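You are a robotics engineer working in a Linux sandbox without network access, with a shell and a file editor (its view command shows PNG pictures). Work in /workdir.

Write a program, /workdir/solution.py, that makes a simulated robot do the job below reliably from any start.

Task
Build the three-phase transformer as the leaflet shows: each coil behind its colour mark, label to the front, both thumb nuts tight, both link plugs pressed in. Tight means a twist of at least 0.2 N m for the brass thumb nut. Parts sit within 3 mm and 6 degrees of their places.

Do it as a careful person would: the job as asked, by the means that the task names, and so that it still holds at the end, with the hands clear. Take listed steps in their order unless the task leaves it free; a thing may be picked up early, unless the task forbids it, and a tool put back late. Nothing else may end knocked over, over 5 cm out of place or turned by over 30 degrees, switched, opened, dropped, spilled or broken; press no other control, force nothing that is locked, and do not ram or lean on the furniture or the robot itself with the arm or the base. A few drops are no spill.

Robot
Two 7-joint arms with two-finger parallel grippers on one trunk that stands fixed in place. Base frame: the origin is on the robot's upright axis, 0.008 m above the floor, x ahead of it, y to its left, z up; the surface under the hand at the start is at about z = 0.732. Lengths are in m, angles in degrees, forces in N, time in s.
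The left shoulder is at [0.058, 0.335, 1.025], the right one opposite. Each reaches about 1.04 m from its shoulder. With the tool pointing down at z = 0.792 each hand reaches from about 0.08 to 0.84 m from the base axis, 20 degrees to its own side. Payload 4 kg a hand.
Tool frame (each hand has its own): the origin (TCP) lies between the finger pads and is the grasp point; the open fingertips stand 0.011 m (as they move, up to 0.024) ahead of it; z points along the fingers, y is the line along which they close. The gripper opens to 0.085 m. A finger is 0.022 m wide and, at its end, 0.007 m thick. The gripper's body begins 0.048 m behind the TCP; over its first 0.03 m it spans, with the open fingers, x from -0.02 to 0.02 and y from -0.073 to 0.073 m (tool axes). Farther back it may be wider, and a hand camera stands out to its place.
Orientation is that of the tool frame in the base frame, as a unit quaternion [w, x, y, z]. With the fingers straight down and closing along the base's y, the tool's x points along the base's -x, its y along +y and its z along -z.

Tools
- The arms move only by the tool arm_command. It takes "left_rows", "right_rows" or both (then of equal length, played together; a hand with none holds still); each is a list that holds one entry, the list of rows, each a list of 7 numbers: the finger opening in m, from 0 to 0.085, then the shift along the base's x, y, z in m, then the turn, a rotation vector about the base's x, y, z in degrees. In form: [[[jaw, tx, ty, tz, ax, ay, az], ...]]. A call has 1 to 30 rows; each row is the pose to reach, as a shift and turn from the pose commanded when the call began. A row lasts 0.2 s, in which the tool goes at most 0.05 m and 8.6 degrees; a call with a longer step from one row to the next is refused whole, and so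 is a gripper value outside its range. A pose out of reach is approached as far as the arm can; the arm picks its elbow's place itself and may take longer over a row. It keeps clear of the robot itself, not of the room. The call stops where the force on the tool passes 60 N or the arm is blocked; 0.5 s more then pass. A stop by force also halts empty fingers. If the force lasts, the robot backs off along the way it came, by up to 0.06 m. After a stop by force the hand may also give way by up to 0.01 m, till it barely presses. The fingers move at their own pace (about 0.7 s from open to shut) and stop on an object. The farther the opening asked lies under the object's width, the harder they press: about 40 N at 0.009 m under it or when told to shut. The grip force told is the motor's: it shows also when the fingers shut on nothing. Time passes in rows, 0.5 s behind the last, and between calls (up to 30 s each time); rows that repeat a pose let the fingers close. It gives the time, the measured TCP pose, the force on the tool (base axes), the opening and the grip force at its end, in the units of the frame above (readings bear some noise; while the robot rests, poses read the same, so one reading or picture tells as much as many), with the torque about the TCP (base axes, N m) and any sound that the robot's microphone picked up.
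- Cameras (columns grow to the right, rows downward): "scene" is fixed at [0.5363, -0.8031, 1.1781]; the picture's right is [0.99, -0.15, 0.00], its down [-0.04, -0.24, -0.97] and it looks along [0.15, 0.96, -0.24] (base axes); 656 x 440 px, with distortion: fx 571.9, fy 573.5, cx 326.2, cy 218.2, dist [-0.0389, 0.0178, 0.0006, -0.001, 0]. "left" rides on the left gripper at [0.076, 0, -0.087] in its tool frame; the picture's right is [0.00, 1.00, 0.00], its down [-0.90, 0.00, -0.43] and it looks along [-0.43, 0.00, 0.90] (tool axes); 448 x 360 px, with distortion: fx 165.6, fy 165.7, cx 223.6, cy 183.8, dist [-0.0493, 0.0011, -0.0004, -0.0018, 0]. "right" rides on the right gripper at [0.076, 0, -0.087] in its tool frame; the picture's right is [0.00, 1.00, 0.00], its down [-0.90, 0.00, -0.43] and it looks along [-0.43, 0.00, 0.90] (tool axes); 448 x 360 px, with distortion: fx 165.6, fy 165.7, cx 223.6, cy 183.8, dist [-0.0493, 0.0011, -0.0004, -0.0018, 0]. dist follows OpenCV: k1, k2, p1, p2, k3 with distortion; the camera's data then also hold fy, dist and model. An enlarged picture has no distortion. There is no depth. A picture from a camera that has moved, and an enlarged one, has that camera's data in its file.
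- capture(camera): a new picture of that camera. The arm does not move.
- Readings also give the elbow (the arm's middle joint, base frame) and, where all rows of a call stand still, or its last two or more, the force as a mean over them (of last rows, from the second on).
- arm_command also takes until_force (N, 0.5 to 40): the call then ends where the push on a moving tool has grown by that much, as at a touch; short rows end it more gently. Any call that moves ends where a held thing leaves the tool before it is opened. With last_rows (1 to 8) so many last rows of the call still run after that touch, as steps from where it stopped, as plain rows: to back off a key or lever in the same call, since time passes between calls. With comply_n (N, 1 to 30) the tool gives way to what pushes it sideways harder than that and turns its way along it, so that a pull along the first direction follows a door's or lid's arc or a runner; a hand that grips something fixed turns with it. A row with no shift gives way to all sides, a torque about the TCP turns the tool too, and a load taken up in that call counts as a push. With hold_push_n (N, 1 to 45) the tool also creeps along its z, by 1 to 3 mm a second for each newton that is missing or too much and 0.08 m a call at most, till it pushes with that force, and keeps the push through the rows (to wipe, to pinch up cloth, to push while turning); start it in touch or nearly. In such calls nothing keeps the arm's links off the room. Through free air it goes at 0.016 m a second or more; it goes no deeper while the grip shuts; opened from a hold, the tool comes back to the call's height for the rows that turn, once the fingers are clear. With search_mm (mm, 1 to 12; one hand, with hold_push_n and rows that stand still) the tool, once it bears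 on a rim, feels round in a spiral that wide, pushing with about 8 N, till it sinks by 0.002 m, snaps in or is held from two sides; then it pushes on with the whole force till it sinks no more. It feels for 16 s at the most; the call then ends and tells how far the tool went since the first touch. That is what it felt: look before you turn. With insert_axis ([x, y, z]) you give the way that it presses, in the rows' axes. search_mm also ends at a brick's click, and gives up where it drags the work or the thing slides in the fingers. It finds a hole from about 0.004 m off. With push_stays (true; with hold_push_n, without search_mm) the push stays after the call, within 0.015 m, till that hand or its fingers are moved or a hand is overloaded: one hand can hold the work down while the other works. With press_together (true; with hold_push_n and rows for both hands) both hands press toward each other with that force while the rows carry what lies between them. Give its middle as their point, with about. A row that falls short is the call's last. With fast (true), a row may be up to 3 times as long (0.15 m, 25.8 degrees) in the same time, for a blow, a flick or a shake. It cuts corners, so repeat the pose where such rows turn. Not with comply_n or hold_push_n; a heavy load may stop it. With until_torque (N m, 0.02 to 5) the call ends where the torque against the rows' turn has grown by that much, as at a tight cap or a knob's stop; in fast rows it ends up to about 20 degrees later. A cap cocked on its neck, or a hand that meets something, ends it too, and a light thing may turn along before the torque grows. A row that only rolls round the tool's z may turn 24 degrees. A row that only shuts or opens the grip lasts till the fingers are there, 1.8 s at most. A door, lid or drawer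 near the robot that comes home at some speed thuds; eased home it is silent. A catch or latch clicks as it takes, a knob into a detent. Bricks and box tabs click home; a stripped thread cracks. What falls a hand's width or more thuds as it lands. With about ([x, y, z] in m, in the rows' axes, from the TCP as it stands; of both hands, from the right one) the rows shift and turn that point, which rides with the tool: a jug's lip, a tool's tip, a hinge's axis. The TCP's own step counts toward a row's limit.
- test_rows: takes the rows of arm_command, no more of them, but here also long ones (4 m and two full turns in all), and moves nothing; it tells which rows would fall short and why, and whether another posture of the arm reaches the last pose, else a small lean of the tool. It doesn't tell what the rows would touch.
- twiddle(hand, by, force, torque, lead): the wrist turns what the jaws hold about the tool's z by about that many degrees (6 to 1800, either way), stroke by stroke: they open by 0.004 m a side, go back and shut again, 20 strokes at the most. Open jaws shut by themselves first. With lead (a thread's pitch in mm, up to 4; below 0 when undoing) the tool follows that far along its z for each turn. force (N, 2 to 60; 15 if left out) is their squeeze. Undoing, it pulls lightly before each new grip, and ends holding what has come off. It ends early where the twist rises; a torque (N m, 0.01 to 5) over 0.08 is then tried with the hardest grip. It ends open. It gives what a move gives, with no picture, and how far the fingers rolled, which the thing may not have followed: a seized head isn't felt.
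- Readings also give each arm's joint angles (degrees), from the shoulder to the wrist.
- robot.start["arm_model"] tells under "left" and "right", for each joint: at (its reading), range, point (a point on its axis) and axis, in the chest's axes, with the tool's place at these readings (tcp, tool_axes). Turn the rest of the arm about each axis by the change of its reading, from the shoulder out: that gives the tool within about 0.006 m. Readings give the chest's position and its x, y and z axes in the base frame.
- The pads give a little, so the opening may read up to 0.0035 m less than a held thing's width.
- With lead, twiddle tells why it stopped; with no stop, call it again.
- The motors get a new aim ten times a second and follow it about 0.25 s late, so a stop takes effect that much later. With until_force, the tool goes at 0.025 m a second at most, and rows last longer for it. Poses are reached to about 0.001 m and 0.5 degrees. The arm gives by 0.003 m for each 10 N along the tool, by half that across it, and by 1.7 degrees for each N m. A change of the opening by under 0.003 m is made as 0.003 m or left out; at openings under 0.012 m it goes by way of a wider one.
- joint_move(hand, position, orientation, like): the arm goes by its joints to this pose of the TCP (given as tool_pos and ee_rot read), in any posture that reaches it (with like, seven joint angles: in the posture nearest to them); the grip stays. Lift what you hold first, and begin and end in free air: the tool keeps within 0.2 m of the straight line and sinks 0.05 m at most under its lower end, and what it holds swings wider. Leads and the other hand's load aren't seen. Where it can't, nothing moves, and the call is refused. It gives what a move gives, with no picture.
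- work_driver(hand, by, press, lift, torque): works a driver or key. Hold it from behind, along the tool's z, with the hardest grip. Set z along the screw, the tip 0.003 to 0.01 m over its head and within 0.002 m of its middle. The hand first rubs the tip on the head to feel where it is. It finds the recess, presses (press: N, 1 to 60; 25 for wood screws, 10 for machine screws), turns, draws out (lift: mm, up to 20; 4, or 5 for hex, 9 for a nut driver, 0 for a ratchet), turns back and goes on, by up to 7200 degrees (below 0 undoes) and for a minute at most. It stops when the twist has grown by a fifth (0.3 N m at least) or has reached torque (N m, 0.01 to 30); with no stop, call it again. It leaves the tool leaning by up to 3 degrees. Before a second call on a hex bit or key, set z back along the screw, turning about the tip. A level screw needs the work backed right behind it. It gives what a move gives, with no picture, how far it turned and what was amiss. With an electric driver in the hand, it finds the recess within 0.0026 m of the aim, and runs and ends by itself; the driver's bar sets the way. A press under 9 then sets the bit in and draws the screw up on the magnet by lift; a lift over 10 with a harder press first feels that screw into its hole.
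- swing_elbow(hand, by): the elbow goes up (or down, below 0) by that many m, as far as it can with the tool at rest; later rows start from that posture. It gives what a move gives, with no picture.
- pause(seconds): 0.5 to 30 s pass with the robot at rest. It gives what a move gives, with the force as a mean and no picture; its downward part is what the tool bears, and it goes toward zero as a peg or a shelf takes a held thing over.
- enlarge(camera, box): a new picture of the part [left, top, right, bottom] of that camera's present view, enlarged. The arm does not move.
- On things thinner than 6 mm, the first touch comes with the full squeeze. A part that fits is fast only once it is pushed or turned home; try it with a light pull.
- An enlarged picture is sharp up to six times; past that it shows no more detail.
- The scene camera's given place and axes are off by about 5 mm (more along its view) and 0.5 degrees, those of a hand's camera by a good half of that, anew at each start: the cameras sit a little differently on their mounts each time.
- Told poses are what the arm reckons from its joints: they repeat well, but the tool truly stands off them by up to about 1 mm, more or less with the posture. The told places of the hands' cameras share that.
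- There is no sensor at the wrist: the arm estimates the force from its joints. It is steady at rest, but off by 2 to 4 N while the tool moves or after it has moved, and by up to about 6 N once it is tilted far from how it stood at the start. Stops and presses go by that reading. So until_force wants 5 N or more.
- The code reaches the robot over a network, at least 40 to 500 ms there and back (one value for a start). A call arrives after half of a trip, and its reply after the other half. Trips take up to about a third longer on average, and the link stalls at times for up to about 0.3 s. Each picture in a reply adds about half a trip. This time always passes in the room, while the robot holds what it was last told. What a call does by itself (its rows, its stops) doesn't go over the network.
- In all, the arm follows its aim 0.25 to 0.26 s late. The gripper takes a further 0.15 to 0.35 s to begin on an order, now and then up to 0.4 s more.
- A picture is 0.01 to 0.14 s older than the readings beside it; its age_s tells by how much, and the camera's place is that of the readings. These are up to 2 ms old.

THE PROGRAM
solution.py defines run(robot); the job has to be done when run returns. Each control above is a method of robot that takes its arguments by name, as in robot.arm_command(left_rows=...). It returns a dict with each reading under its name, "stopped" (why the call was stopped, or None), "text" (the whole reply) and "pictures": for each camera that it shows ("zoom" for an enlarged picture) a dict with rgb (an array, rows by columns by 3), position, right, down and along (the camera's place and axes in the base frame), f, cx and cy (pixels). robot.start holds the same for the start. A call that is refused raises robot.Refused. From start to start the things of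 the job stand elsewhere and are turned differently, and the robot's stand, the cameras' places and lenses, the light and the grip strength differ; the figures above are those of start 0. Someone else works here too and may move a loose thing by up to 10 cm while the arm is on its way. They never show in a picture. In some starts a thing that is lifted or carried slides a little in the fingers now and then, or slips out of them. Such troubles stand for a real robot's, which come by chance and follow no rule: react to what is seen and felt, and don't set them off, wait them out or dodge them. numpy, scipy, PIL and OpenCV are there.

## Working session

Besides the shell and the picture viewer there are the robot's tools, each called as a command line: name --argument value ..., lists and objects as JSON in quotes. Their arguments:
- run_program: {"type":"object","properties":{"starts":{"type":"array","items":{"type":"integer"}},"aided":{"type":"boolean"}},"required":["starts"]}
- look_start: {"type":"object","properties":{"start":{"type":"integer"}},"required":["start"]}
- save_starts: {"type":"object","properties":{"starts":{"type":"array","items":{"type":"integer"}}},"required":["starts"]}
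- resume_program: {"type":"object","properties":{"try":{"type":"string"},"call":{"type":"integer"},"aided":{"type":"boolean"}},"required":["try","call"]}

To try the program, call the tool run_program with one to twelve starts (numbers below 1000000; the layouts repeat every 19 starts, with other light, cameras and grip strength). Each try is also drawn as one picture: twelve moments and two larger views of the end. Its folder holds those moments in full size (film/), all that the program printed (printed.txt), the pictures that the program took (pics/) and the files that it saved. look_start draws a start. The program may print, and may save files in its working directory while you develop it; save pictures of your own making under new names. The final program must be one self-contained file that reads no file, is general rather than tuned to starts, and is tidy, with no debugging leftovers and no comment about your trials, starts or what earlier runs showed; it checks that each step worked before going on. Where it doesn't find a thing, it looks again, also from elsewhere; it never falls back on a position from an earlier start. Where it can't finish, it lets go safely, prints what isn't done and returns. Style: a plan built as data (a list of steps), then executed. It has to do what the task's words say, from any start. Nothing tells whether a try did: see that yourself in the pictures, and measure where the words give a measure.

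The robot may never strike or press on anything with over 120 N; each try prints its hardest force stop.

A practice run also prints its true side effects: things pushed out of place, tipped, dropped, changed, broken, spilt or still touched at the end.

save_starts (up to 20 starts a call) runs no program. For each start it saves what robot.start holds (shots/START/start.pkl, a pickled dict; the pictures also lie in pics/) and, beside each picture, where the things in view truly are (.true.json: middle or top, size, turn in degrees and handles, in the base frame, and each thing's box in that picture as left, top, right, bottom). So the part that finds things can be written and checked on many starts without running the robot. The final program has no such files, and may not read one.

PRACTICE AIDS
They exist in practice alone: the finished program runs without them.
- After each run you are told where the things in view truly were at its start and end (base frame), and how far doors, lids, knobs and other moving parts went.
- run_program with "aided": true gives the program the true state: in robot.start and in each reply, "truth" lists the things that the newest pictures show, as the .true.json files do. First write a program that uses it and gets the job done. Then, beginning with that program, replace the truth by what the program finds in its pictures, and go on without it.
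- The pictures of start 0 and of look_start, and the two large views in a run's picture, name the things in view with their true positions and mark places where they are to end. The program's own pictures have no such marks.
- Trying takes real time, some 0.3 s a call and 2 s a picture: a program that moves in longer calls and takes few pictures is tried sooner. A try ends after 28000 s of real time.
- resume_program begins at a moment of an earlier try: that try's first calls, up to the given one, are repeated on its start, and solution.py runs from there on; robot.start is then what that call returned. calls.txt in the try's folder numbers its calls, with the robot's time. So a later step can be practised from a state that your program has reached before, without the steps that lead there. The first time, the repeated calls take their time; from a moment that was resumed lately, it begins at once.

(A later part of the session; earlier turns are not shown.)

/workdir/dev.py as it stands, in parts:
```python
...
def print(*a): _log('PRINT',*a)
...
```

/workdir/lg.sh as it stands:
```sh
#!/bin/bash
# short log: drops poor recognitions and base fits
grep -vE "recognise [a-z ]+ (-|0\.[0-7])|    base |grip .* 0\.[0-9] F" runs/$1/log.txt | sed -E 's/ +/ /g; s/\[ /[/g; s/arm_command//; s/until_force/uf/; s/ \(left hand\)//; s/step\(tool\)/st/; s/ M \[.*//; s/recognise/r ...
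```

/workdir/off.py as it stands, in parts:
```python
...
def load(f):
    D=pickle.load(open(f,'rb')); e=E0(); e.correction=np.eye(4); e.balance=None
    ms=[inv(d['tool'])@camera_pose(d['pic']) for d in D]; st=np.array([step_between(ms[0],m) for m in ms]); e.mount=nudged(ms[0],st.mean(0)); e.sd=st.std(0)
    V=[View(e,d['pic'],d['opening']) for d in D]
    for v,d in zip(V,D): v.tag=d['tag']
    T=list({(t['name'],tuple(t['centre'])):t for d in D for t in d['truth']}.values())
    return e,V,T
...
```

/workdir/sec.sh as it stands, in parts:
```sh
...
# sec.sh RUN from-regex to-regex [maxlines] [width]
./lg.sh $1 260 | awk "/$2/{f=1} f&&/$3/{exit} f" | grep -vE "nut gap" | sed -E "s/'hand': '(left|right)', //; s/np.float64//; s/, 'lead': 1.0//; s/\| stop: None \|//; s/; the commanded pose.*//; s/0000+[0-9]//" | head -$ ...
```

run_program --starts '[1,2,4,6,9,13,16,12]' --aided true

```text
start 1: the program ran to its end; ended at 1665 s after 644 calls; force stops 0; side effects: tf yoke was dropped, not set down; tf coil green was dropped, not set down; tf coil red was dropped, not set down; tf clamp was dropped, not set down; tf nut0 was dropped, not set down; picture: runs/027_start1/film.png
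truly, at the start (base frame, m): yellow coil middle [0.565, 0.49, 0.776], turned -94.0 degrees; green coil middle [0.657, 0.499, 0.776], turned -124.0 degrees; red coil middle [0.456, 0.418, 0.776], turned -103.0 degrees; iron yoke middle [0.577, 0.649, 0.762], turned 105.0 degrees; clamp bar middle [0.708, 0.245, 0.757], turned -95.0 degrees; brass thumb nut middle [0.618, 0.068, 0.758], turned 151.0 degrees; link plug middle [0.513, 0.058, 0.776], turned -87.0 degrees; brass thumb nut middle [0.715, 0.044, 0.758], turned -89.0 degrees; link plug middle [0.563, 0.061, 0.776], turned -87.0 degrees; blue plug-in relay middle [0.517, -0.185, 0.77], turned -79.0 degrees; orange plug-in relay middle [0.588, -0.181, 0.77], turned -97.0 degrees; fuse cartridge middle [0.661, -0.177, 0.775], turned -87.0 degrees; orange plug-in relay middle [0.513, -0.121, 0.77], turned -93.0 degrees; burnt coil middle [0.604, -0.838, 0.767], turned -79.0 degrees; blue plug-in relay middle [0.585, -0.117, 0.77], turned -82.0 degrees; porcelain fuse cap middle [0.734, -0.173, 0.77], turned -87.0 degrees
truly, at the end (base frame, m): yellow coil middle [0.569, 0.309, 0.814], turned -87.0 degrees; green coil middle [0.573, 0.247, 0.814], turned -87.0 degrees; red coil middle [0.576, 0.185, 0.814], turned -87.0 degrees; iron yoke middle [0.573, 0.246, 0.856], turned -87.0 degrees; clamp bar middle [0.573, 0.247, 0.865], turned 93.0 degrees; brass thumb nut middle [0.578, 0.15, 0.887], turned 165.0 degrees; link plug middle [0.528, 0.188, 0.773], turned 110.0 degrees; brass thumb nut middle [0.567, 0.344, 0.887], turned -137.0 degrees; link plug middle [0.563, 0.061, 0.776], turned -87.0 degrees; transformer base middle [0.552, 0.246, 0.817], turned -87.0 degrees; orange terminal block middle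 [0.581, -0.051, 0.765], turned -94.0 degrees; green terminal block middle [0.508, -0.068, 0.765], turned -82.0 degrees; fuse cartridge middle [0.654, -0.049, 0.775], turned -87.0 degrees; orange plug-in relay middle [0.513, -0.121, 0.77], turned -93.0 degrees; blue plug-in relay middle [0.585, -0.117, 0.77], turned -82.0 degrees; porcelain fuse cap middle [0.727, -0.041, 0.77], turned -7.0 degrees
FAILED ['press the left link plug in', 'press the right link plug in', 'take the hands clear']
[643 p223 t1665] PRINT The transformer is built. | setbacks 27 real 2240

start 2: the program ran to its end; ended at 3105 s after 932 calls; force stops 0; side effects: tf nut0 was dropped, not set down; tf coil yellow was dropped, not set down; tf coil green was dropped, not set down; tf yoke was dropped, not set down; tf coil red was dropped, not set down; picture: runs/027_start2/film.png
truly, at the start (base frame, m): yellow coil middle [0.639, 0.477, 0.762], turned 94.0 degrees; green coil middle [0.733, 0.428, 0.762], turned -131.0 degrees; red coil middle [0.549, 0.483, 0.762], turned -109.0 degrees; iron yoke middle [0.658, 0.592, 0.748], turned -33.0 degrees; clamp bar middle [0.73, 0.236, 0.743], turned -110.0 degrees; brass thumb nut middle [0.633, 0.072, 0.744], turned -95.0 degrees; link plug middle [0.535, 0.077, 0.762], turned -90.0 degrees; brass thumb nut middle [0.73, 0.045, 0.744], turned -76.0 degrees; link plug middle [0.585, 0.077, 0.762], turned -90.0 degrees; transformer base middle [0.586, 0.262, 0.803], turned -90.0 degrees
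truly, at the end (base frame, m): yellow coil middle [0.607, 0.323, 0.8], turned -91.0 degrees; green coil middle [0.606, 0.262, 0.8], turned -90.0 degrees; red coil middle [0.606, 0.2, 0.8], turned -90.0 degrees; iron yoke middle [0.607, 0.261, 0.842], turned -90.0 degrees; clamp bar middle [0.607, 0.26, 0.851], turned 90.0 degrees; brass thumb nut middle [0.591, 0.129, 0.744], turned -26.0 degrees; link plug middle [0.537, 0.289, 0.773], turned -90.0 degrees; brass thumb nut middle [0.607, 0.359, 0.873], turned -165.0 degrees; link plug middle [0.536, 0.235, 0.772], turned 90.0 degrees; green practice plug middle [0.161, 0.729, 0.742], turned 0.0 degrees; transformer base middle [0.586, 0.262, 0.803], turned -90.0 degrees
FAILED ['put the right thumb nut on its stud']
[932 p376 t3105] PRINT The transformer is built. | setbacks 16 real 4203

start 4: the program ran to its end; ended at 3167 s after 1128 calls; force stops 0; side effects: tf coil yellow was dropped, not set down; tf coil red was dropped, not set down; tf nut0 was dropped, not set down; tf clamp was dropped, not set down; tf yoke was dropped, not set down; tf coil green was dropped, not set down; picture: runs/027_start4/film.png
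truly, at the start (base frame, m): yellow coil middle [0.568, 0.449, 0.758], turned -78.0 degrees; green coil middle [0.648, 0.486, 0.758], turned -143.0 degrees; red coil middle [0.41, 0.31, 0.758], turned -75.0 degrees; iron yoke middle [0.511, 0.577, 0.744], turned -137.0 degrees; clamp bar middle [0.722, 0.287, 0.74], turned -90.0 degrees; brass thumb nut middle [0.753, 0.115, 0.74], turned -179.0 degrees; link plug middle [0.532, 0.07, 0.759], turned -84.0 degrees; brass thumb nut middle [0.641, 0.04, 0.74], turned -77.0 degrees; link plug middle [0.582, 0.075, 0.759], turned -84.0 degrees; blue plug-in relay middle [0.549, -0.173, 0.753], turned -76.0 degrees; transformer base middle [0.562, 0.259, 0.8], turned -84.0 degrees; orange plug-in relay middle [0.62, -0.165, 0.753], turned -94.0 degrees; burnt coil middle [0.67, -0.82, 0.749], turned -76.0 degrees
truly, at the end (base frame, m): 
FAILED ['put the clamp bar over the yoke', 'put the right thumb nut on its stud', 'press the left link plug in']
[1128 p384 t3167] PRINT The transformer is built. | setbacks 29 real 3977

start 6: the program ran to its end; ended at 1078 s after 470 calls; force stops 0; side effects: tf coil red was dropped, not set down; tf nut0 was dropped, not set down; tf coil yellow was dropped, not set down; picture: runs/027_start6/film.png
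truly, at the start (base frame, m): yellow coil middle [0.608, 0.406, 0.766], turned -88.0 degrees; green coil middle [0.748, 0.409, 0.766], turned -119.0 degrees; red coil middle [0.468, 0.422, 0.766], turned -86.0 degrees; iron yoke middle [0.387, 0.371, 0.752], turned 83.0 degrees; clamp bar middle [0.742, 0.209, 0.747], turned 63.0 degrees; brass thumb nut middle [0.64, 0.067, 0.748], turned -79.0 degrees; link plug middle [0.535, 0.027, 0.766], turned -88.0 degrees; brass thumb nut middle [0.622, -0.029, 0.748], turned -63.0 degrees; link plug middle [0.585, 0.028, 0.766], turned -88.0 degrees; green terminal block middle [0.529, -0.087, 0.755], turned -82.0 degrees; orange plug-in relay middle [0.531, -0.153, 0.76], turned -94.0 degrees; blue plug-in relay middle [0.532, -0.217, 0.76], turned -80.0 degrees; orange terminal block middle [0.601, -0.084, 0.755], turned -95.0 degrees; blue plug-in relay middle [0.603, -0.15, 0.76], turned -83.0 degrees; orange plug-in relay middle [0.604, -0.214, 0.76], turned -98.0 degrees; fuse cartridge middle [0.674, -0.084, 0.765], turned -88.0 degrees
truly, at the end (base frame, m): 
FAILED ['put the green coil on its limb', 'put the red coil on its limb', 'put the clamp bar over the yoke', 'put the left thumb nut on its stud', 'put the right thumb nut on its stud', 'press the left link plug in']
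[470 p144 t1078] PRINT The transformer is built. | setbacks 40 real 1506

start 9: the program ran to its end; ended at 1650 s after 626 calls; force stops 0; side effects: tf coil yellow was dropped, not set down; tf coil red was dropped, not set down; tf nut1 was dropped, not set down; tf clamp was dropped, not set down; picture: runs/027_start9/film.png
truly, at the start (base frame, m): yellow coil middle [0.594, 0.419, 0.773], turned -78.0 degrees; green coil middle [0.722, 0.356, 0.773], turned -85.0 degrees; red coil middle [0.465, 0.379, 0.773], turned 40.0 degrees; iron yoke middle [0.699, 0.5, 0.759], turned 13.0 degrees; clamp bar middle [0.693, 0.144, 0.754], turned -91.0 degrees; brass thumb nut middle [0.64, -0.001, 0.755], turned -99.0 degrees; link plug middle [0.523, 0.016, 0.773], turned -89.0 degrees; brass thumb nut middle [0.746, 0.027, 0.755], turned -107.0 degrees; link plug middle [0.573, 0.017, 0.773], turned -89.0 degrees; blue plug-in relay middle [0.517, -0.227, 0.767], turned -81.0 degrees; transformer base middle [0.57, 0.202, 0.814], turned -89.0 degrees; orange plug-in relay middle [0.589, -0.226, 0.767], turned -99.0 degrees
truly, at the end (base frame, m): yellow coil middle [0.59, 0.264, 0.811], turned -89.0 degrees; green coil middle [0.591, 0.203, 0.811], turned -89.0 degrees; red coil middle [0.592, 0.14, 0.811], turned -89.0 degrees; iron yoke middle [0.591, 0.201, 0.853], turned -89.0 degrees; clamp bar middle [0.591, 0.201, 0.862], turned -89.0 degrees; brass thumb nut middle [0.589, 0.299, 0.884], turned -141.0 degrees; link plug middle [0.521, 0.174, 0.784], turned 91.0 degrees; brass thumb nut middle [0.592, 0.105, 0.884], turned 144.0 degrees; link plug middle [0.52, 0.228, 0.783], turned -89.0 degrees; green practice plug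 middle [0.135, 0.66, 0.753], turned 1.0 degrees; blue plug-in relay middle [0.517, -0.227, 0.767], turned -81.0 degrees
FAILED None
[626 p229 t1650] PRINT The transformer is built. | setbacks 10 real 2204

start 13: the program ran to its end; ended at 1375 s after 526 calls; force stops 0; side effects: tf coil yellow was dropped, not set down; tf coil green was dropped, not set down; tf coil red was dropped, not set down; tf clamp was dropped, not set down; tf yoke was dropped, not set down; tf nut0 was dropped, not set down; picture: runs/027_start13/film.png
truly, at the start (base frame, m): yellow coil middle [0.587, 0.461, 0.763], turned -79.0 degrees; green coil middle [0.726, 0.49, 0.763], turned -77.0 degrees; red coil middle [0.508, 0.463, 0.763], turned -93.0 degrees; iron yoke middle [0.389, 0.419, 0.749], turned -38.0 degrees; clamp bar middle [0.726, 0.331, 0.745], turned -63.0 degrees; brass thumb nut middle [0.758, 0.108, 0.745], turned -107.0 degrees; link plug middle [0.551, 0.06, 0.764], turned -85.0 degrees; brass thumb nut middle [0.678, 0.01, 0.745], turned -81.0 degrees; link plug middle [0.601, 0.064, 0.764], turned -85.0 degrees; blue plug-in relay middle [0.563, -0.183, 0.758], turned -77.0 degrees; orange plug-in relay middle [0.635, -0.177, 0.758], turned -95.0 degrees; transformer base middle [0.584, 0.248, 0.805], turned -85.0 degrees; orange plug-in relay middle [0.557, -0.119, 0.758], turned -91.0 degrees; fuse cartridge middle [0.707, -0.17, 0.762], turned -85.0 degrees
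truly, at the end (base frame, m): yellow coil middle [0.598, 0.312, 0.801], turned -85.0 degrees; green coil middle [0.604, 0.251, 0.801], turned -86.0 degrees; red coil middle [0.61, 0.189, 0.801], turned -85.0 degrees; iron yoke middle [0.604, 0.25, 0.844], turned -85.0 degrees; clamp bar middle [0.604, 0.25, 0.853], turned -85.0 degrees; brass thumb nut middle [0.613, 0.154, 0.874], turned -48.0 degrees; link plug middle [0.537, 0.217, 0.774], turned 95.0 degrees; brass thumb nut middle [0.678, 0.01, 0.745], turned -81.0 degrees; link plug middle [0.564, 0.219, 0.76], turned -85.0 degrees; green practice plug middle [0.114, 0.672, 0.744], turned 5.0 degrees; transformer base middle [0.584, 0.248, 0.805], turned -85.0 degrees
FAILED ['put the left thumb nut on its stud', 'press the left link plug in']
[526 p182 t1374] PRINT The transformer is built. | setbacks 20 real 1768

start 16: the program ran to its end; ended at 1457 s after 579 calls; force stops 0; side effects: tf nut1 was dropped, not set down; tf coil yellow was dropped, not set down; tf nut0 was dropped, not set down; picture: runs/027_start16/film.png
truly, at the start (base frame, m): yellow coil middle [0.557, 0.652, 0.76], turned 2.0 degrees; green coil middle [0.702, 0.672, 0.76], turned -37.0 degrees; red coil middle [0.367, 0.494, 0.76], turned -101.0 degrees; iron yoke middle [0.423, 0.686, 0.746], turned -167.0 degrees; clamp bar middle [0.708, 0.501, 0.742], turned 73.0 degrees; brass thumb nut middle [0.652, 0.243, 0.742], turned -93.0 degrees; link plug middle [0.546, 0.241, 0.761], turned -79.0 degrees; brass thumb nut middle [0.739, 0.287, 0.742], turned -136.0 degrees; link plug middle [0.595, 0.25, 0.761], turned -79.0 degrees; orange plug-in relay middle [0.569, 0.063, 0.755], turned -85.0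 degrees; blue plug-in relay middle [0.581, 0.0, 0.755], turned -71.0 degrees; green terminal block middle [0.557, 0.128, 0.749], turned -73.0 degrees; transformer base middle [0.56, 0.432, 0.802], turned -79.0 degrees; blue plug-in relay middle [0.64, 0.076, 0.755], turned -74.0 degrees; orange plug-in relay middle [0.652, 0.013, 0.755], turned -89.0 degrees; orange terminal block middle [0.627, 0.141, 0.749], turned -86.0 degrees
truly, at the end (base frame, m): yellow coil middle [0.569, 0.497, 0.798], turned -80.0 degrees; green coil middle [0.581, 0.436, 0.798], turned -79.0 degrees; red coil middle [0.592, 0.375, 0.798], turned -79.0 degrees; iron yoke middle [0.58, 0.436, 0.841], turned -80.0 degrees; clamp bar middle [0.58, 0.436, 0.85], turned 100.0 degrees; brass thumb nut middle [0.598, 0.34, 0.871], turned 108.0 degrees; link plug middle [0.516, 0.396, 0.771], turned 101.0 degrees; link plug middle [0.506, 0.449, 0.771], turned 101.0 degrees; transformer base middle [0.56, 0.432, 0.802], turned -79.0 degrees
FAILED None
[579 p201 t1457] PRINT The transformer is built. | setbacks 12 real 1919

start 12: the program ran to its end; ended at 3627 s after 1432 calls; force stops 0; side effects: none; picture: runs/027_start12/film.png
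truly, at the start (base frame, m): yellow coil middle [0.631, 0.465, 0.758], turned -72.0 degrees; green coil middle [0.769, 0.428, 0.758], turned -27.0 degrees; red coil middle [0.513, 0.473, 0.758], turned -71.0 degrees; iron yoke middle [0.605, 0.586, 0.744], turned -146.0 degrees; clamp bar middle [0.819, 0.225, 0.739], turned -63.0 degrees; brass thumb nut middle [0.701, 0.106, 0.74], turned -86.0 degrees; link plug middle [0.6, 0.112, 0.758], turned -83.0 degrees; brass thumb nut middle [0.765, 0.075, 0.74], turned 153.0 degrees; link plug middle [0.649, 0.118, 0.758], turned -83.0 degrees; transformer base middle [0.628, 0.302, 0.799], turned -83.0 degrees
truly, at the end (base frame, m): 
FAILED ['put the yellow coil on its limb', 'lay the yoke on the limbs', 'put the clamp bar over the yoke', 'put the left thumb nut on its stud', "find the plugs' holder", 'press the left link plug in', 'press the right link plug in']
[1432 p545 t3627] PRINT The transformer is built. | setbacks 45 real 4032
```

```bash
cd /workdir && cat > sb.sh <<'E'
#!/bin/bash
for d in runs/$1; do echo "-- $d"; grep -E "Could not|Traceback" $d/log.txt | sed -E 's/PRINT Could not (put|lay|press|run|find) the //; s/ (on its (limb|stud)|on the limbs|over the yoke| in):/:/; s/; the commanded.*//; s/ t[0-9]+\]/]/; s/thumb //g; s/link //g; s/\(left hand\)//; s/stopped in //; s/a move ended early/MEE/; s/ +/ /g' | awk '{k=$0; sub(/^[^]]*\]/,"",k); gsub(/[0-9]/,"",k); if(k==p){n++}else{if(n)print "    x" n+1; n=0; print}; p=k} END{if(n)print "    x" n+1}' | cut -c1-${2:-130}; done
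E
chmod +x sb.sh; ./sb.sh '027_*' | grep -v "TEST DROP"
```

```text
-- runs/027_start1
[305 p111] red coil: MEE (row 7 : the held thing left the tool
[488 p178] right nut: the fingers met something on their way to the nut
[601 p221] left plug in: row 1 steps farther than a row can; nothing moved
[602 p221] left plug in: MEE (out of reach: row 6 (row 6: joint 6, 7 at its end (1 is at the shoulder); short by 0.008 m and 1.0 d
    x5
[617 p223] right plug in: MEE (out of reach: row 11 (row 11: joint 6, 7 at its end (1 is at the shoulder); short by 0.003 m and 5.
    x6
[631 p223] PRINT Could not take the hands clear: MEE (out of reach: row 2 (row 2: joint 6, 7 at its end (1 is at the shoulder); sh
    x6
-- runs/027_start12
[91 p41] yellow coil: no loose yellow coil is in sight
    x5
[496 p223] yoke: the iron yoke doesn't line up
[516 p228] yoke: MEE (row 16 : the held thing left the tool
    x2
[555 p243] yoke: there is no way to take the iron yoke
    x2
[668 p274] clamp bar: the clamp bar doesn't come to sit in its place
    x5
[1043 p393] left nut: the nut doesn't line up
    x5
[1311 p514] plugs' holder: MEE (out of reach: row 4 (row 4: joint 1 at its end (1 is at the shoulder); short by 0.035 m and 2.0 de
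    x6
[1346 p521] left plug in: MEE (out of reach: row 9 (row 9: joint 1 at its end (1 is at the shoulder); short by 0.036 m and 5.0 deg
    x5
[1386 p529] right plug in: MEE (row 4 : the held thing left the tool
[1397 p533] right plug in: there is no way to take the plug
    x4
-- runs/027_start13
[187 p68] red coil: the fingers met something on their way to the red coil
[323 p117] left nut: MEE (out of reach: row 6 (row 6: joint 7 at its end (1 is at the shoulder); short by 0.014 m and 6.0 degrees)
    x6
[430 p149] left plug in: the plug has moved
    x5
-- runs/027_start16
[76 p27] yellow coil: MEE (row 11 : the held thing left the tool
[331 p121] yoke: MEE (row 10 : the held thing left the tool
[457 p163] right nut: MEE (row 3 : the held thing left the tool
-- runs/027_start2
[108 p41] green coil: the fingers met something on their way to the green coil
    x2
[514 p200] right nut: no loose nut is in sight
[594 p237] right nut: the fingers missed the nut
[664 p271] right nut: no loose nut is in sight
[742 p308] right nut: the nut has moved
[786 p327] right nut: the fingers missed the nut
-- runs/027_start4
[71 p25] green coil: MEE (row 9 : the held thing left the tool
[85 p30] green coil: the fingers met something on their way to the green coil
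[210 p74] red coil: MEE (row 9 : the held thing left the tool
[224 p79] red coil: the red coil has moved
[242 p84] red coil: MEE (row 7 : the held thing left the tool
[438 p149] clamp bar: the clamp bar doesn't come to sit in its place
    x5
[885 p289] right nut: MEE (row 9 : the held thing left the tool
[943 p317] right nut: no loose nut is in sight
[959 p324] right nut: the nut has moved
[998 p341] right nut: the fingers missed the nut
[1010 p346] right nut: the nut has moved
[1038 p355] left plug in: there is no way to take the plug
    x5
-- runs/027_start6
[35 p15] yellow coil: MEE (row 8 : the held thing left the tool
[151 p62] green coil: MEE (out of reach: row 6 (row 6: joint 7 at its end (1 is at the shoulder); short by 0.014 m and 6.0 degrees
    x6
[228 p83] red coil: MEE (out of reach: row 15 (row 15: joint 6, 7 at its end (1 is at the shoulder); short by 0.009 m and 4.0 degr
    x5
[266 p95] clamp bar: MEE (out of reach: row 7 (row 7: joint 7 at its end (1 is at the shoulder); short by 0.013 m and 8.0 degrees)
    x6
[288 p98] left nut: MEE (row 8 : the held thing left the tool
[315 p104] left nut: MEE (row 5 : the held thing left the tool
[322 p106] left nut: MEE (out of reach: row 8 (row 8: joint 7 at its end (1 is at the shoulder); short by 0.004 m and 1.0 degrees)
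    x3
[333 p108] right nut: MEE (out of reach: row 6 (row 6: joint 7 at its end (1 is at the shoulder); short by 0.028 m and 5.0 degrees
    x5
[343 p108] right nut: MEE (out of reach: row 2 (row 2: joint 6, 7 at its end (1 is at the shoulder); short by 0.013 m and 0.0 degr
[391 p122] left plug in: MEE (out of reach: row 8 (row 8: the arm would meet the robot's body; short by 0.036 m and 4.0 degrees))
    x5
-- runs/027_start9
[205 p78] red coil: the red coil has moved
```

```bash
cd /workdir && f(){ ./lg.sh $1 300 | grep -vE "sits|uf': 15" | awk -v a=$2 -v b=$3 '{n=substr($1,2)+0} n>=a&&n<=b' | sed -E "s/\| stop: None \|//; s/0000+[0-9]//; s/\(1 is at the shoulder\)//" | grep -v "PRINT.*ended early" | cut -c1-${4:-170}; }; declare -f f > rg.sh; echo 'f "$@"' >> rg.sh; chmod +x rg.sh; f 027_start6 125 165; echo; f 027_start13 305 335; echo; f 027_start1 585 603
```

```text
[125 p49 t283] fol yellow coil 1.66 col 0.77 st [-1.5 -0.5 0.8 1. -5.5 0.2] err [0.9 0.9 1.8] dyaw 4 tilt 5/0
[129 p52 t286] fol yellow coil 1.68 col 0.77 st [-0.3 -0.1 0.3 -0. -0. -0. ] err [0.9 1.2 2.2] dyaw 4 tilt 0/5
[132 p53 t290]  {'uf': 8} | stop: row 4: TOUCH | [568.7 274.7 875.7] F [-1.2, -0.7, -6.4]
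[132 p53 t290] sink 8 gap 52.5 [-1.2 -0.7 -6.4]
[135 p55 t292] fol yellow coil 1.63 col 0.74 st [-0.6 -0.1 0.8 -0. 0.1 1.5] err [0.4 0.9 0.6] dyaw 2 tilt 2/3
[139 p58 t296] fol yellow coil 1.63 col 0.76 st [-0. -0.1 -0. 0.1 0. 0.2] err [0.4 0.3 0.3] dyaw 2 tilt 0/2
[142 p59 t302]  {'uf': 8} | stop: row 17: TOUCH | [567.3 274.6 823.3] F [-1.1, -0.6, -3.5]
[142 p59 t302] sink 8 gap 0.1 [-1.1 -0.6 -3.5]
[145 p60 t305] fol yellow coil 1.77 col 0.80 st [0.3 -0.4 1. 1.1 0. 0.9] err [0.9 0.4 -0.9] dyaw 0 tilt 0/0
[145 p60 t305] ===== put the green coil on its limb
[150 p62 t316] rec green coil 1.44 col 0.48 err [0.4 0.3 -1.2] dyaw 0 tilt 0/0
[150 p62 t316] leg left last tips [0. -0. 12.3] w 0.052 | pick lean 0 roll 55 tipped 0 | put lean 0 roll 104 2.8s
[151 p62 t325]  {}  {'left hand out of reach, approached as far as the arm can': 'row 6 (row 6: joint 7 at its end ; short by 0.014 m and 6.0 degrees)'} [707.5 431.5 883.
[153 p62 t327]  {}  {'left hand out of reach, approached as far as the arm can': 'row 2 (row 2: joint 7 at its end ; short by 0.008 m and 1.0 degrees)'} [706.5 429.4 905.
[155 p62 t330]  {}  {'left hand out of reach, approached as far as the arm can': 'row 1 (row 1: joint 7 at its end ; short by 0.007 m and 0.0 degrees)'} [706.3 428.6 913.
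[157 p62 t332]  {}  {'left hand out of reach, approached as far as the arm can': 'row 1 (row 1: joint 7 at its end ; short by 0.005 m and 0.0 degrees)'} [705.3 428.1 920.
[159 p62 t334]  {}  {'left hand out of reach, approached as far as the arm can': 'row 1 (row 1: joint 7 at its end ; short by 0.005 m and 0.0 degrees)'} [704.7 426.3 928.
[161 p62 t336]  {}  {'left hand out of reach, approached as far as the arm can': 'row 1 (row 1: joint 7 at its end ; short by 0.008 m and 0.0 degrees)'} [704.3 425.1 934.
[163 p62 t337]  {}  {'left hand out of reach, approached as far as the arm can': 'row 1 (row 1: joint 7 at its end ; short by 0.008 m and 0.0 degrees)'} [704.5 423. 942.1
[163 p62 t337] ===== put the red coil on its limb

[308 p110 t746] fol clamp bar 1.23 col 0.34 st [-0.9 0.3 2.4 -0.3 1.6 0.3] err [-0.1 -0.3 -2.6] dyaw 1 tilt 1/4
[312 p113 t751] fol clamp bar 1.20 col 0.34 st [0. -0.1 0.2 -0. 0.2 0. ] err [0. -0.6 -3.5] dyaw -0 tilt 0/4
[315 p114 t756]  {'uf': 8} | stop: row 7: TOUCH | [603.2 255.1 876.1] F [1.7, 1.0, 2.3]
[315 p114 t756] sink 8 gap -1.9 [1.7 1. 2.3]
[318 p115 t760] fol clamp bar 1.92 col 0.94 st [1. -0.3 -1.4 -0.1 -1.2 0. ] err [0. -0.4 -0.9] dyaw 0 tilt 1/0
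[318 p115 t760] ===== put the left nut on its stud
[322 p117 t768] rec nut 1.51 col 0.75 err [0.1 0.1 0.3] dyaw -127 tilt 0/0
[322 p117 t768] rec nut 0.89 col 0.00 err [0.1 0.2 1.1] dyaw -84 tilt 0/0
[322 p117 t768] leg left last tips [-0. -0.8 4.6] w 0.026 | pick lean 7 roll 54 tipped 0 | put lean 7 roll -116 2.1s
[323 p117 t786]  {}  {'left hand out of reach, approached as far as the arm can': 'row 6 (row 6: joint 7 at its end ; short by 0.014 m and 6.0 degrees)'} [721.8 153.6 875
[325 p117 t789]  {}  {'left hand out of reach, approached as far as the arm can': 'row 1 (row 1: joint 7 at its end ; short by 0.006 m and 0.0 degrees)'} [721.3 152.5 884
[327 p117 t792]  {}  {'left hand out of reach, approached as far as the arm can': 'row 1 (row 1: joint 7 at its end ; short by 0.003 m and 0.0 degrees)'} [720.7 152.2 894
[329 p117 t794]  {}  {'left hand out of reach, approached as far as the arm can': 'row 1 (row 1: joint 7 at its end ; short by 0.003 m and 0.0 degrees)'} [719.2 151.5 902
[331 p117 t797]  {}  {'left hand out of reach, approached as far as the arm can': 'row 1 (row 1: joint 7 at its end ; short by 0.005 m and 0.0 degrees)'} [718.8 151.3 910
[333 p117 t800]  {}  {'left hand out of reach, approached as far as the arm can': 'row 1 (row 1: joint 7 at its end ; short by 0.008 m and 0.0 degrees)'} [717.9 150.3 917
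[335 p117 t802]  {}  {'left hand out of reach, approached as far as the arm can': 'row 1 (row 1: joint 7 at its end ; short by 0.005 m and 0.0 degrees)'} [717.1 149.3 924
[335 p117 t802] ===== put the right nut on its stud

[586 p216 t1543] survey
[590 p218 t1551] rec plug holder 1.27 col 0.68 at [537.9 59.8 759.3] yaw -177 tilt 0
[590 p218 t1551] ===== press the left plug in
[594 p220 t1558] rec plug 1.70 col 0.76 err [0.1 0.2 -0.7] dyaw -180 tilt 0/0
[594 p220 t1558] rec plug 1.76 col 0.84 err [0. 0.1 -0.5] dyaw 0 tilt 0/0
[594 p220 t1558] rec plug 1.70 col 0.76 err [0.1 0.2 -0.7] dyaw 0 tilt 0/0
[594 p220 t1558] rec plug 1.77 col 0.84 err [0. 0.1 -0.5] dyaw -180 tilt 0/0
[594 p220 t1558] rec plug 1.70 col 0.76 err [0.1 0.2 -0.7] dyaw -180 tilt 0/0
[594 p220 t1558] rec plug 1.70 col 0.76 err [0.1 0.2 -0.7] dyaw 0 tilt 0/0
[594 p220 t1558] leg left last tips [-0. -0. 15.] w 0.031 | pick lean 0 roll 35 tipped 180 | put lean 0 roll -168 3.1s
[596 p221 t1580] fol plug 1.83 col 0.90 st [-0.1 -0.1 -0.8 0.1 0.2 -0.1] err [-0.1 0.3 0. ] dyaw -180 tilt 0/0
[599 p221 t1587] grip 19.0 -> 30.9 45.9 F [-0.9 -1.8 0.4]
[601 p221 t1594]  {}  {'left hand out of reach, approached as far as the arm can': 'row 14 (row 14: joint 6, 7 at its end ; short by 0.006 m and 5.0 degrees)'} [507.9 153
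[601 p221 t1594] PRINT Could not press the left plug in: row 1 steps farther than a row can; nothing moved
[602 p221 t1596]  {}  {'left hand out of reach, approached as far as the arm can': 'row 6 (row 6: joint 6, 7 at its end ; short by 0.008 m and 1.0 degrees)', 'heard': 'th
```

View /workdir/runs/027_start6/film.png

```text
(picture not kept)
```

```bash
cd /workdir && python3 - <<'E'
import pickle,glob,numpy as np
for n in range(19):
    s=pickle.load(open(f'shots/{n}/start.pkl','rb')); print(n,np.round(s['pictures']['scene']['position'],2),np.round(s['right_tool_pos'],2),np.round(s['left_joint angles']).astype(int),np.round(s['right_joint angles']).astype(int))
E
cat > solution.py <<'E'
import numpy as np
def run(robot):
    def show(t,r): print(t,round(r['time']),r['left_tool_pos'],r['left_joint angles'],r['stopped'],[v for k,v in r.items() if 'reach' in k])
    r=robot.start; show('start',r)
    try:
        p=list(r['left_tool_pos']); p[2]=1.08
        r=robot.joint_move(hand='left',position=p,orientation=r['left_ee_rot'],like=r['left_joint angles']); show('up',r)
        r=robot.joint_move(hand='left',position=[.45,.4,1.08],orientation=[0,1,0,0],like=[0,15,0,85,0,80,0]); show('home',r)
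    except robot.Refused as e: print('refused',e)
    for like in ([0,15,0,85,170,-80,-170],[0,15,0,85,0,80,0],[60,40,90,85,-40,80,50],[0,15,0,85,0,80,0]):
        try: r=robot.joint_move(hand='left',position=[.45,.4,1.08],orientation=[0,1,0,0],like=like); show('again',r)
        except robot.Refused as e: print('refused',e)
    r=robot.swing_elbow(hand='left',by=0.3); show('elbow',r)
    print(robot.test_rows(left_rows=[[[.05,0,0,0,0,0,a] for a in (90,170,-110)]]))
    print(robot.test_rows(left_rows=[[[.05,0,0,0,0,0,a] for a in (90,)]]))
E
```

```text
0 [ 0.54 -0.8   1.18] [0.37 0.04 1.01] [ -21    3   15   98   -1   80 -145] [ 50  26   0  79   0  75 130]
1 [-0.32  0.75  1.18] [ 0.51 -0.48  1.  ] [   2   12   36   83   -7   88 -147] [  10   29   47   84  -22   76 -142]
2 [ 0.08 -0.77  1.3 ] [ 0.51 -0.49  1.1 ] [  32   23   67   92  -21   79 -143] [  11   28   54   70  -22   92 -142]
3 [ 0.22 -0.44  1.18] [ 0.38 -0.01  1.03] [  34   22   61   85  -19   84 -153] [ 43  20  -2  86   1  74 134]
4 [-0.17  0.77  1.24] [ 0.51 -0.49  1.01] [   4   17   37   84  -10   82 -148] [  10   29   48   84  -22   77 -140]
5 [ 0.18 -0.53  1.16] [ 0.38 -0.03  1.06] [  29   20   59   82  -17   87 -151] [ 40  18  -5  83   2  79 134]
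6 [ 0.38 -0.6   1.07] [ 0.37 -0.05  1.05] [  25   16   56   89  -13   82 -148] [ 36  16  -8  87   2  77 136]
7 [ 0.31 -0.55  1.21] [ 0.37 -0.04  1.04] [  18   27   55   83  -22   82 -143] [ 40  18  -5  87   2  75 136]
8 [ 0.53 -0.45  1.11] [0.37 0.04 1.05] [  -5   20   41   76  -13   88 -136] [ 50  24   1  75   0  81 131]
9 [0.18 0.91 1.25] [ 0.49 -0.52  1.07] [  22   14   54   91  -11   81 -147] [   4   27   48   75  -19   87 -139]
10 [ 0.07 -0.67  1.08] [ 0.5  -0.21  1.04] [-39  40 -88  85  40  93 133] [-19  32 -59  79  27  84 141]
11 [ 0.34 -0.43  1.18] [0.38 0.01 1.07] [  -8   26   34   81  -15   77 -138] [ 48  21   2  76  -1  83 134]
12 [ 0.12 -0.75  1.3 ] [ 0.51 -0.49  1.05] [  13   12   38   92   -8   78 -154] [  11   28   51   78  -22   84 -141]
13 [-0.11  0.72  1.09] [ 0.51 -0.48  1.02] [  20   13   52   88  -10   84 -148] [  12   29   49   82  -22   79 -142]
14 [0.23 1.15 1.3 ] [ 0.52 -0.45  1.07] [   0   30   39   80  -19   77 -140] [  16   27   51   74  -21   88 -147]
15 [0.17 0.88 1.17] [ 0.51 -0.49  1.08] [  35   22   76   84  -22   90 -140] [   9   27   49   73  -20   88 -143]
16 [ 0.32 -0.77  1.23] [0.38 0.03 1.06] [  -6   12   31   85   -6   85 -143] [ 49  23   0  75   0  82 131]
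17 [ 0.14 -0.87  1.19] [ 0.53 -0.11  1.  ] [-31  30 -68  84  28  84 143] [  7  34 -32  73  18  78 142]
18 [ 0.27 -0.53  1.24] [ 0.38 -0.03  1.11] [  32   25   64   93  -23   77 -145] [ 42  17  -2  75   1  88 136]
```

resume_program --try "027_start6" --call 151

```text
start 6: the program ran to its end; ended at 351 s after 8 calls; force stops 0; side effects: none; picture: runs/028_start6/film.png
truly, at the start (base frame, m): yellow coil middle [0.608, 0.406, 0.766], turned -88.0 degrees; green coil middle [0.748, 0.409, 0.766], turned -119.0 degrees; red coil middle [0.468, 0.422, 0.766], turned -86.0 degrees; iron yoke middle [0.387, 0.371, 0.752], turned 83.0 degrees; clamp bar middle [0.742, 0.209, 0.747], turned 63.0 degrees; brass thumb nut middle [0.64, 0.067, 0.748], turned -79.0 degrees; link plug middle [0.535, 0.027, 0.766], turned -88.0 degrees; brass thumb nut middle [0.622, -0.029, 0.748], turned -63.0 degrees; link plug middle [0.585, 0.028, 0.766], turned -88.0 degrees; green terminal block middle [0.529, -0.087, 0.755], turned -82.0 degrees; orange plug-in relay middle [0.531, -0.153, 0.76], turned -94.0 degrees; blue plug-in relay middle [0.532, -0.217, 0.76], turned -80.0 degrees; orange terminal block middle [0.601, -0.084, 0.755], turned -95.0 degrees; blue plug-in relay middle [0.603, -0.15, 0.76], turned -83.0 degrees; orange plug-in relay middle [0.604, -0.214, 0.76], turned -98.0 degrees; fuse cartridge middle [0.674, -0.084, 0.765], turned -88.0 degrees
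truly, at the end (base frame, m): yellow coil middle [0.598, 0.275, 0.804], turned -90.0 degrees; green coil middle [0.748, 0.409, 0.766], turned -119.0 degrees; red coil middle [0.468, 0.422, 0.766], turned -86.0 degrees; iron yoke middle [0.387, 0.371, 0.752], turned 83.0 degrees; clamp bar middle [0.742, 0.209, 0.747], turned 63.0 degrees; brass thumb nut middle [0.64, 0.067, 0.748], turned -79.0 degrees; link plug middle [0.535, 0.027, 0.766], turned -88.0 degrees; brass thumb nut middle [0.622, -0.029, 0.748], turned -63.0 degrees; link plug middle [0.585, 0.028, 0.766], turned -88.0 degrees; transformer base middle [0.58, 0.213, 0.807], turned -88.0 degrees; blue plug-in relay middle [0.532, -0.217, 0.76], turned -80.0 degrees
start 325 [0.7075, 0.4314, 0.8835] [13.3, 72.6, 87.9, 48.3, 104.7, -99.8, -175.6] None ['row 6 (row 6: joint 7 at its end (1 is at the shoulder); short by 0.014 m and 6.0 degrees)']
refused it found no way there; nothing moved
again 329 [0.4501, 0.3994, 1.08] [10.7, 12.1, 26.6, 87.6, 174.5, -81.8, -164.0] None []
again 341 [0.4506, 0.3998, 1.0802] [-11.9, 11.8, -2.0, 86.9, 0.4, 81.3, 9.8] None []
again 345 [0.45, 0.3996, 1.0801] [45.0, 30.2, 90.1, 88.5, -30.2, 91.6, 44.3] None []
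again 350 [0.4503, 0.4001, 1.0801] [-11.0, 11.9, -0.6, 86.7, 0.0, 81.6, 10.4] None []
elbow 351 [0.4502, 0.4, 1.0801] [-10.9, 11.9, -0.6, 86.7, 0.0, 81.6, 10.4] None ['row 1']
{'stopped': None, 'text': 'every row is in reach', 'every row is in reach': '', 'pictures': {}}
{'stopped': None, 'text': 'every row is in reach', 'every row is in reach': '', 'pictures': {}}
```

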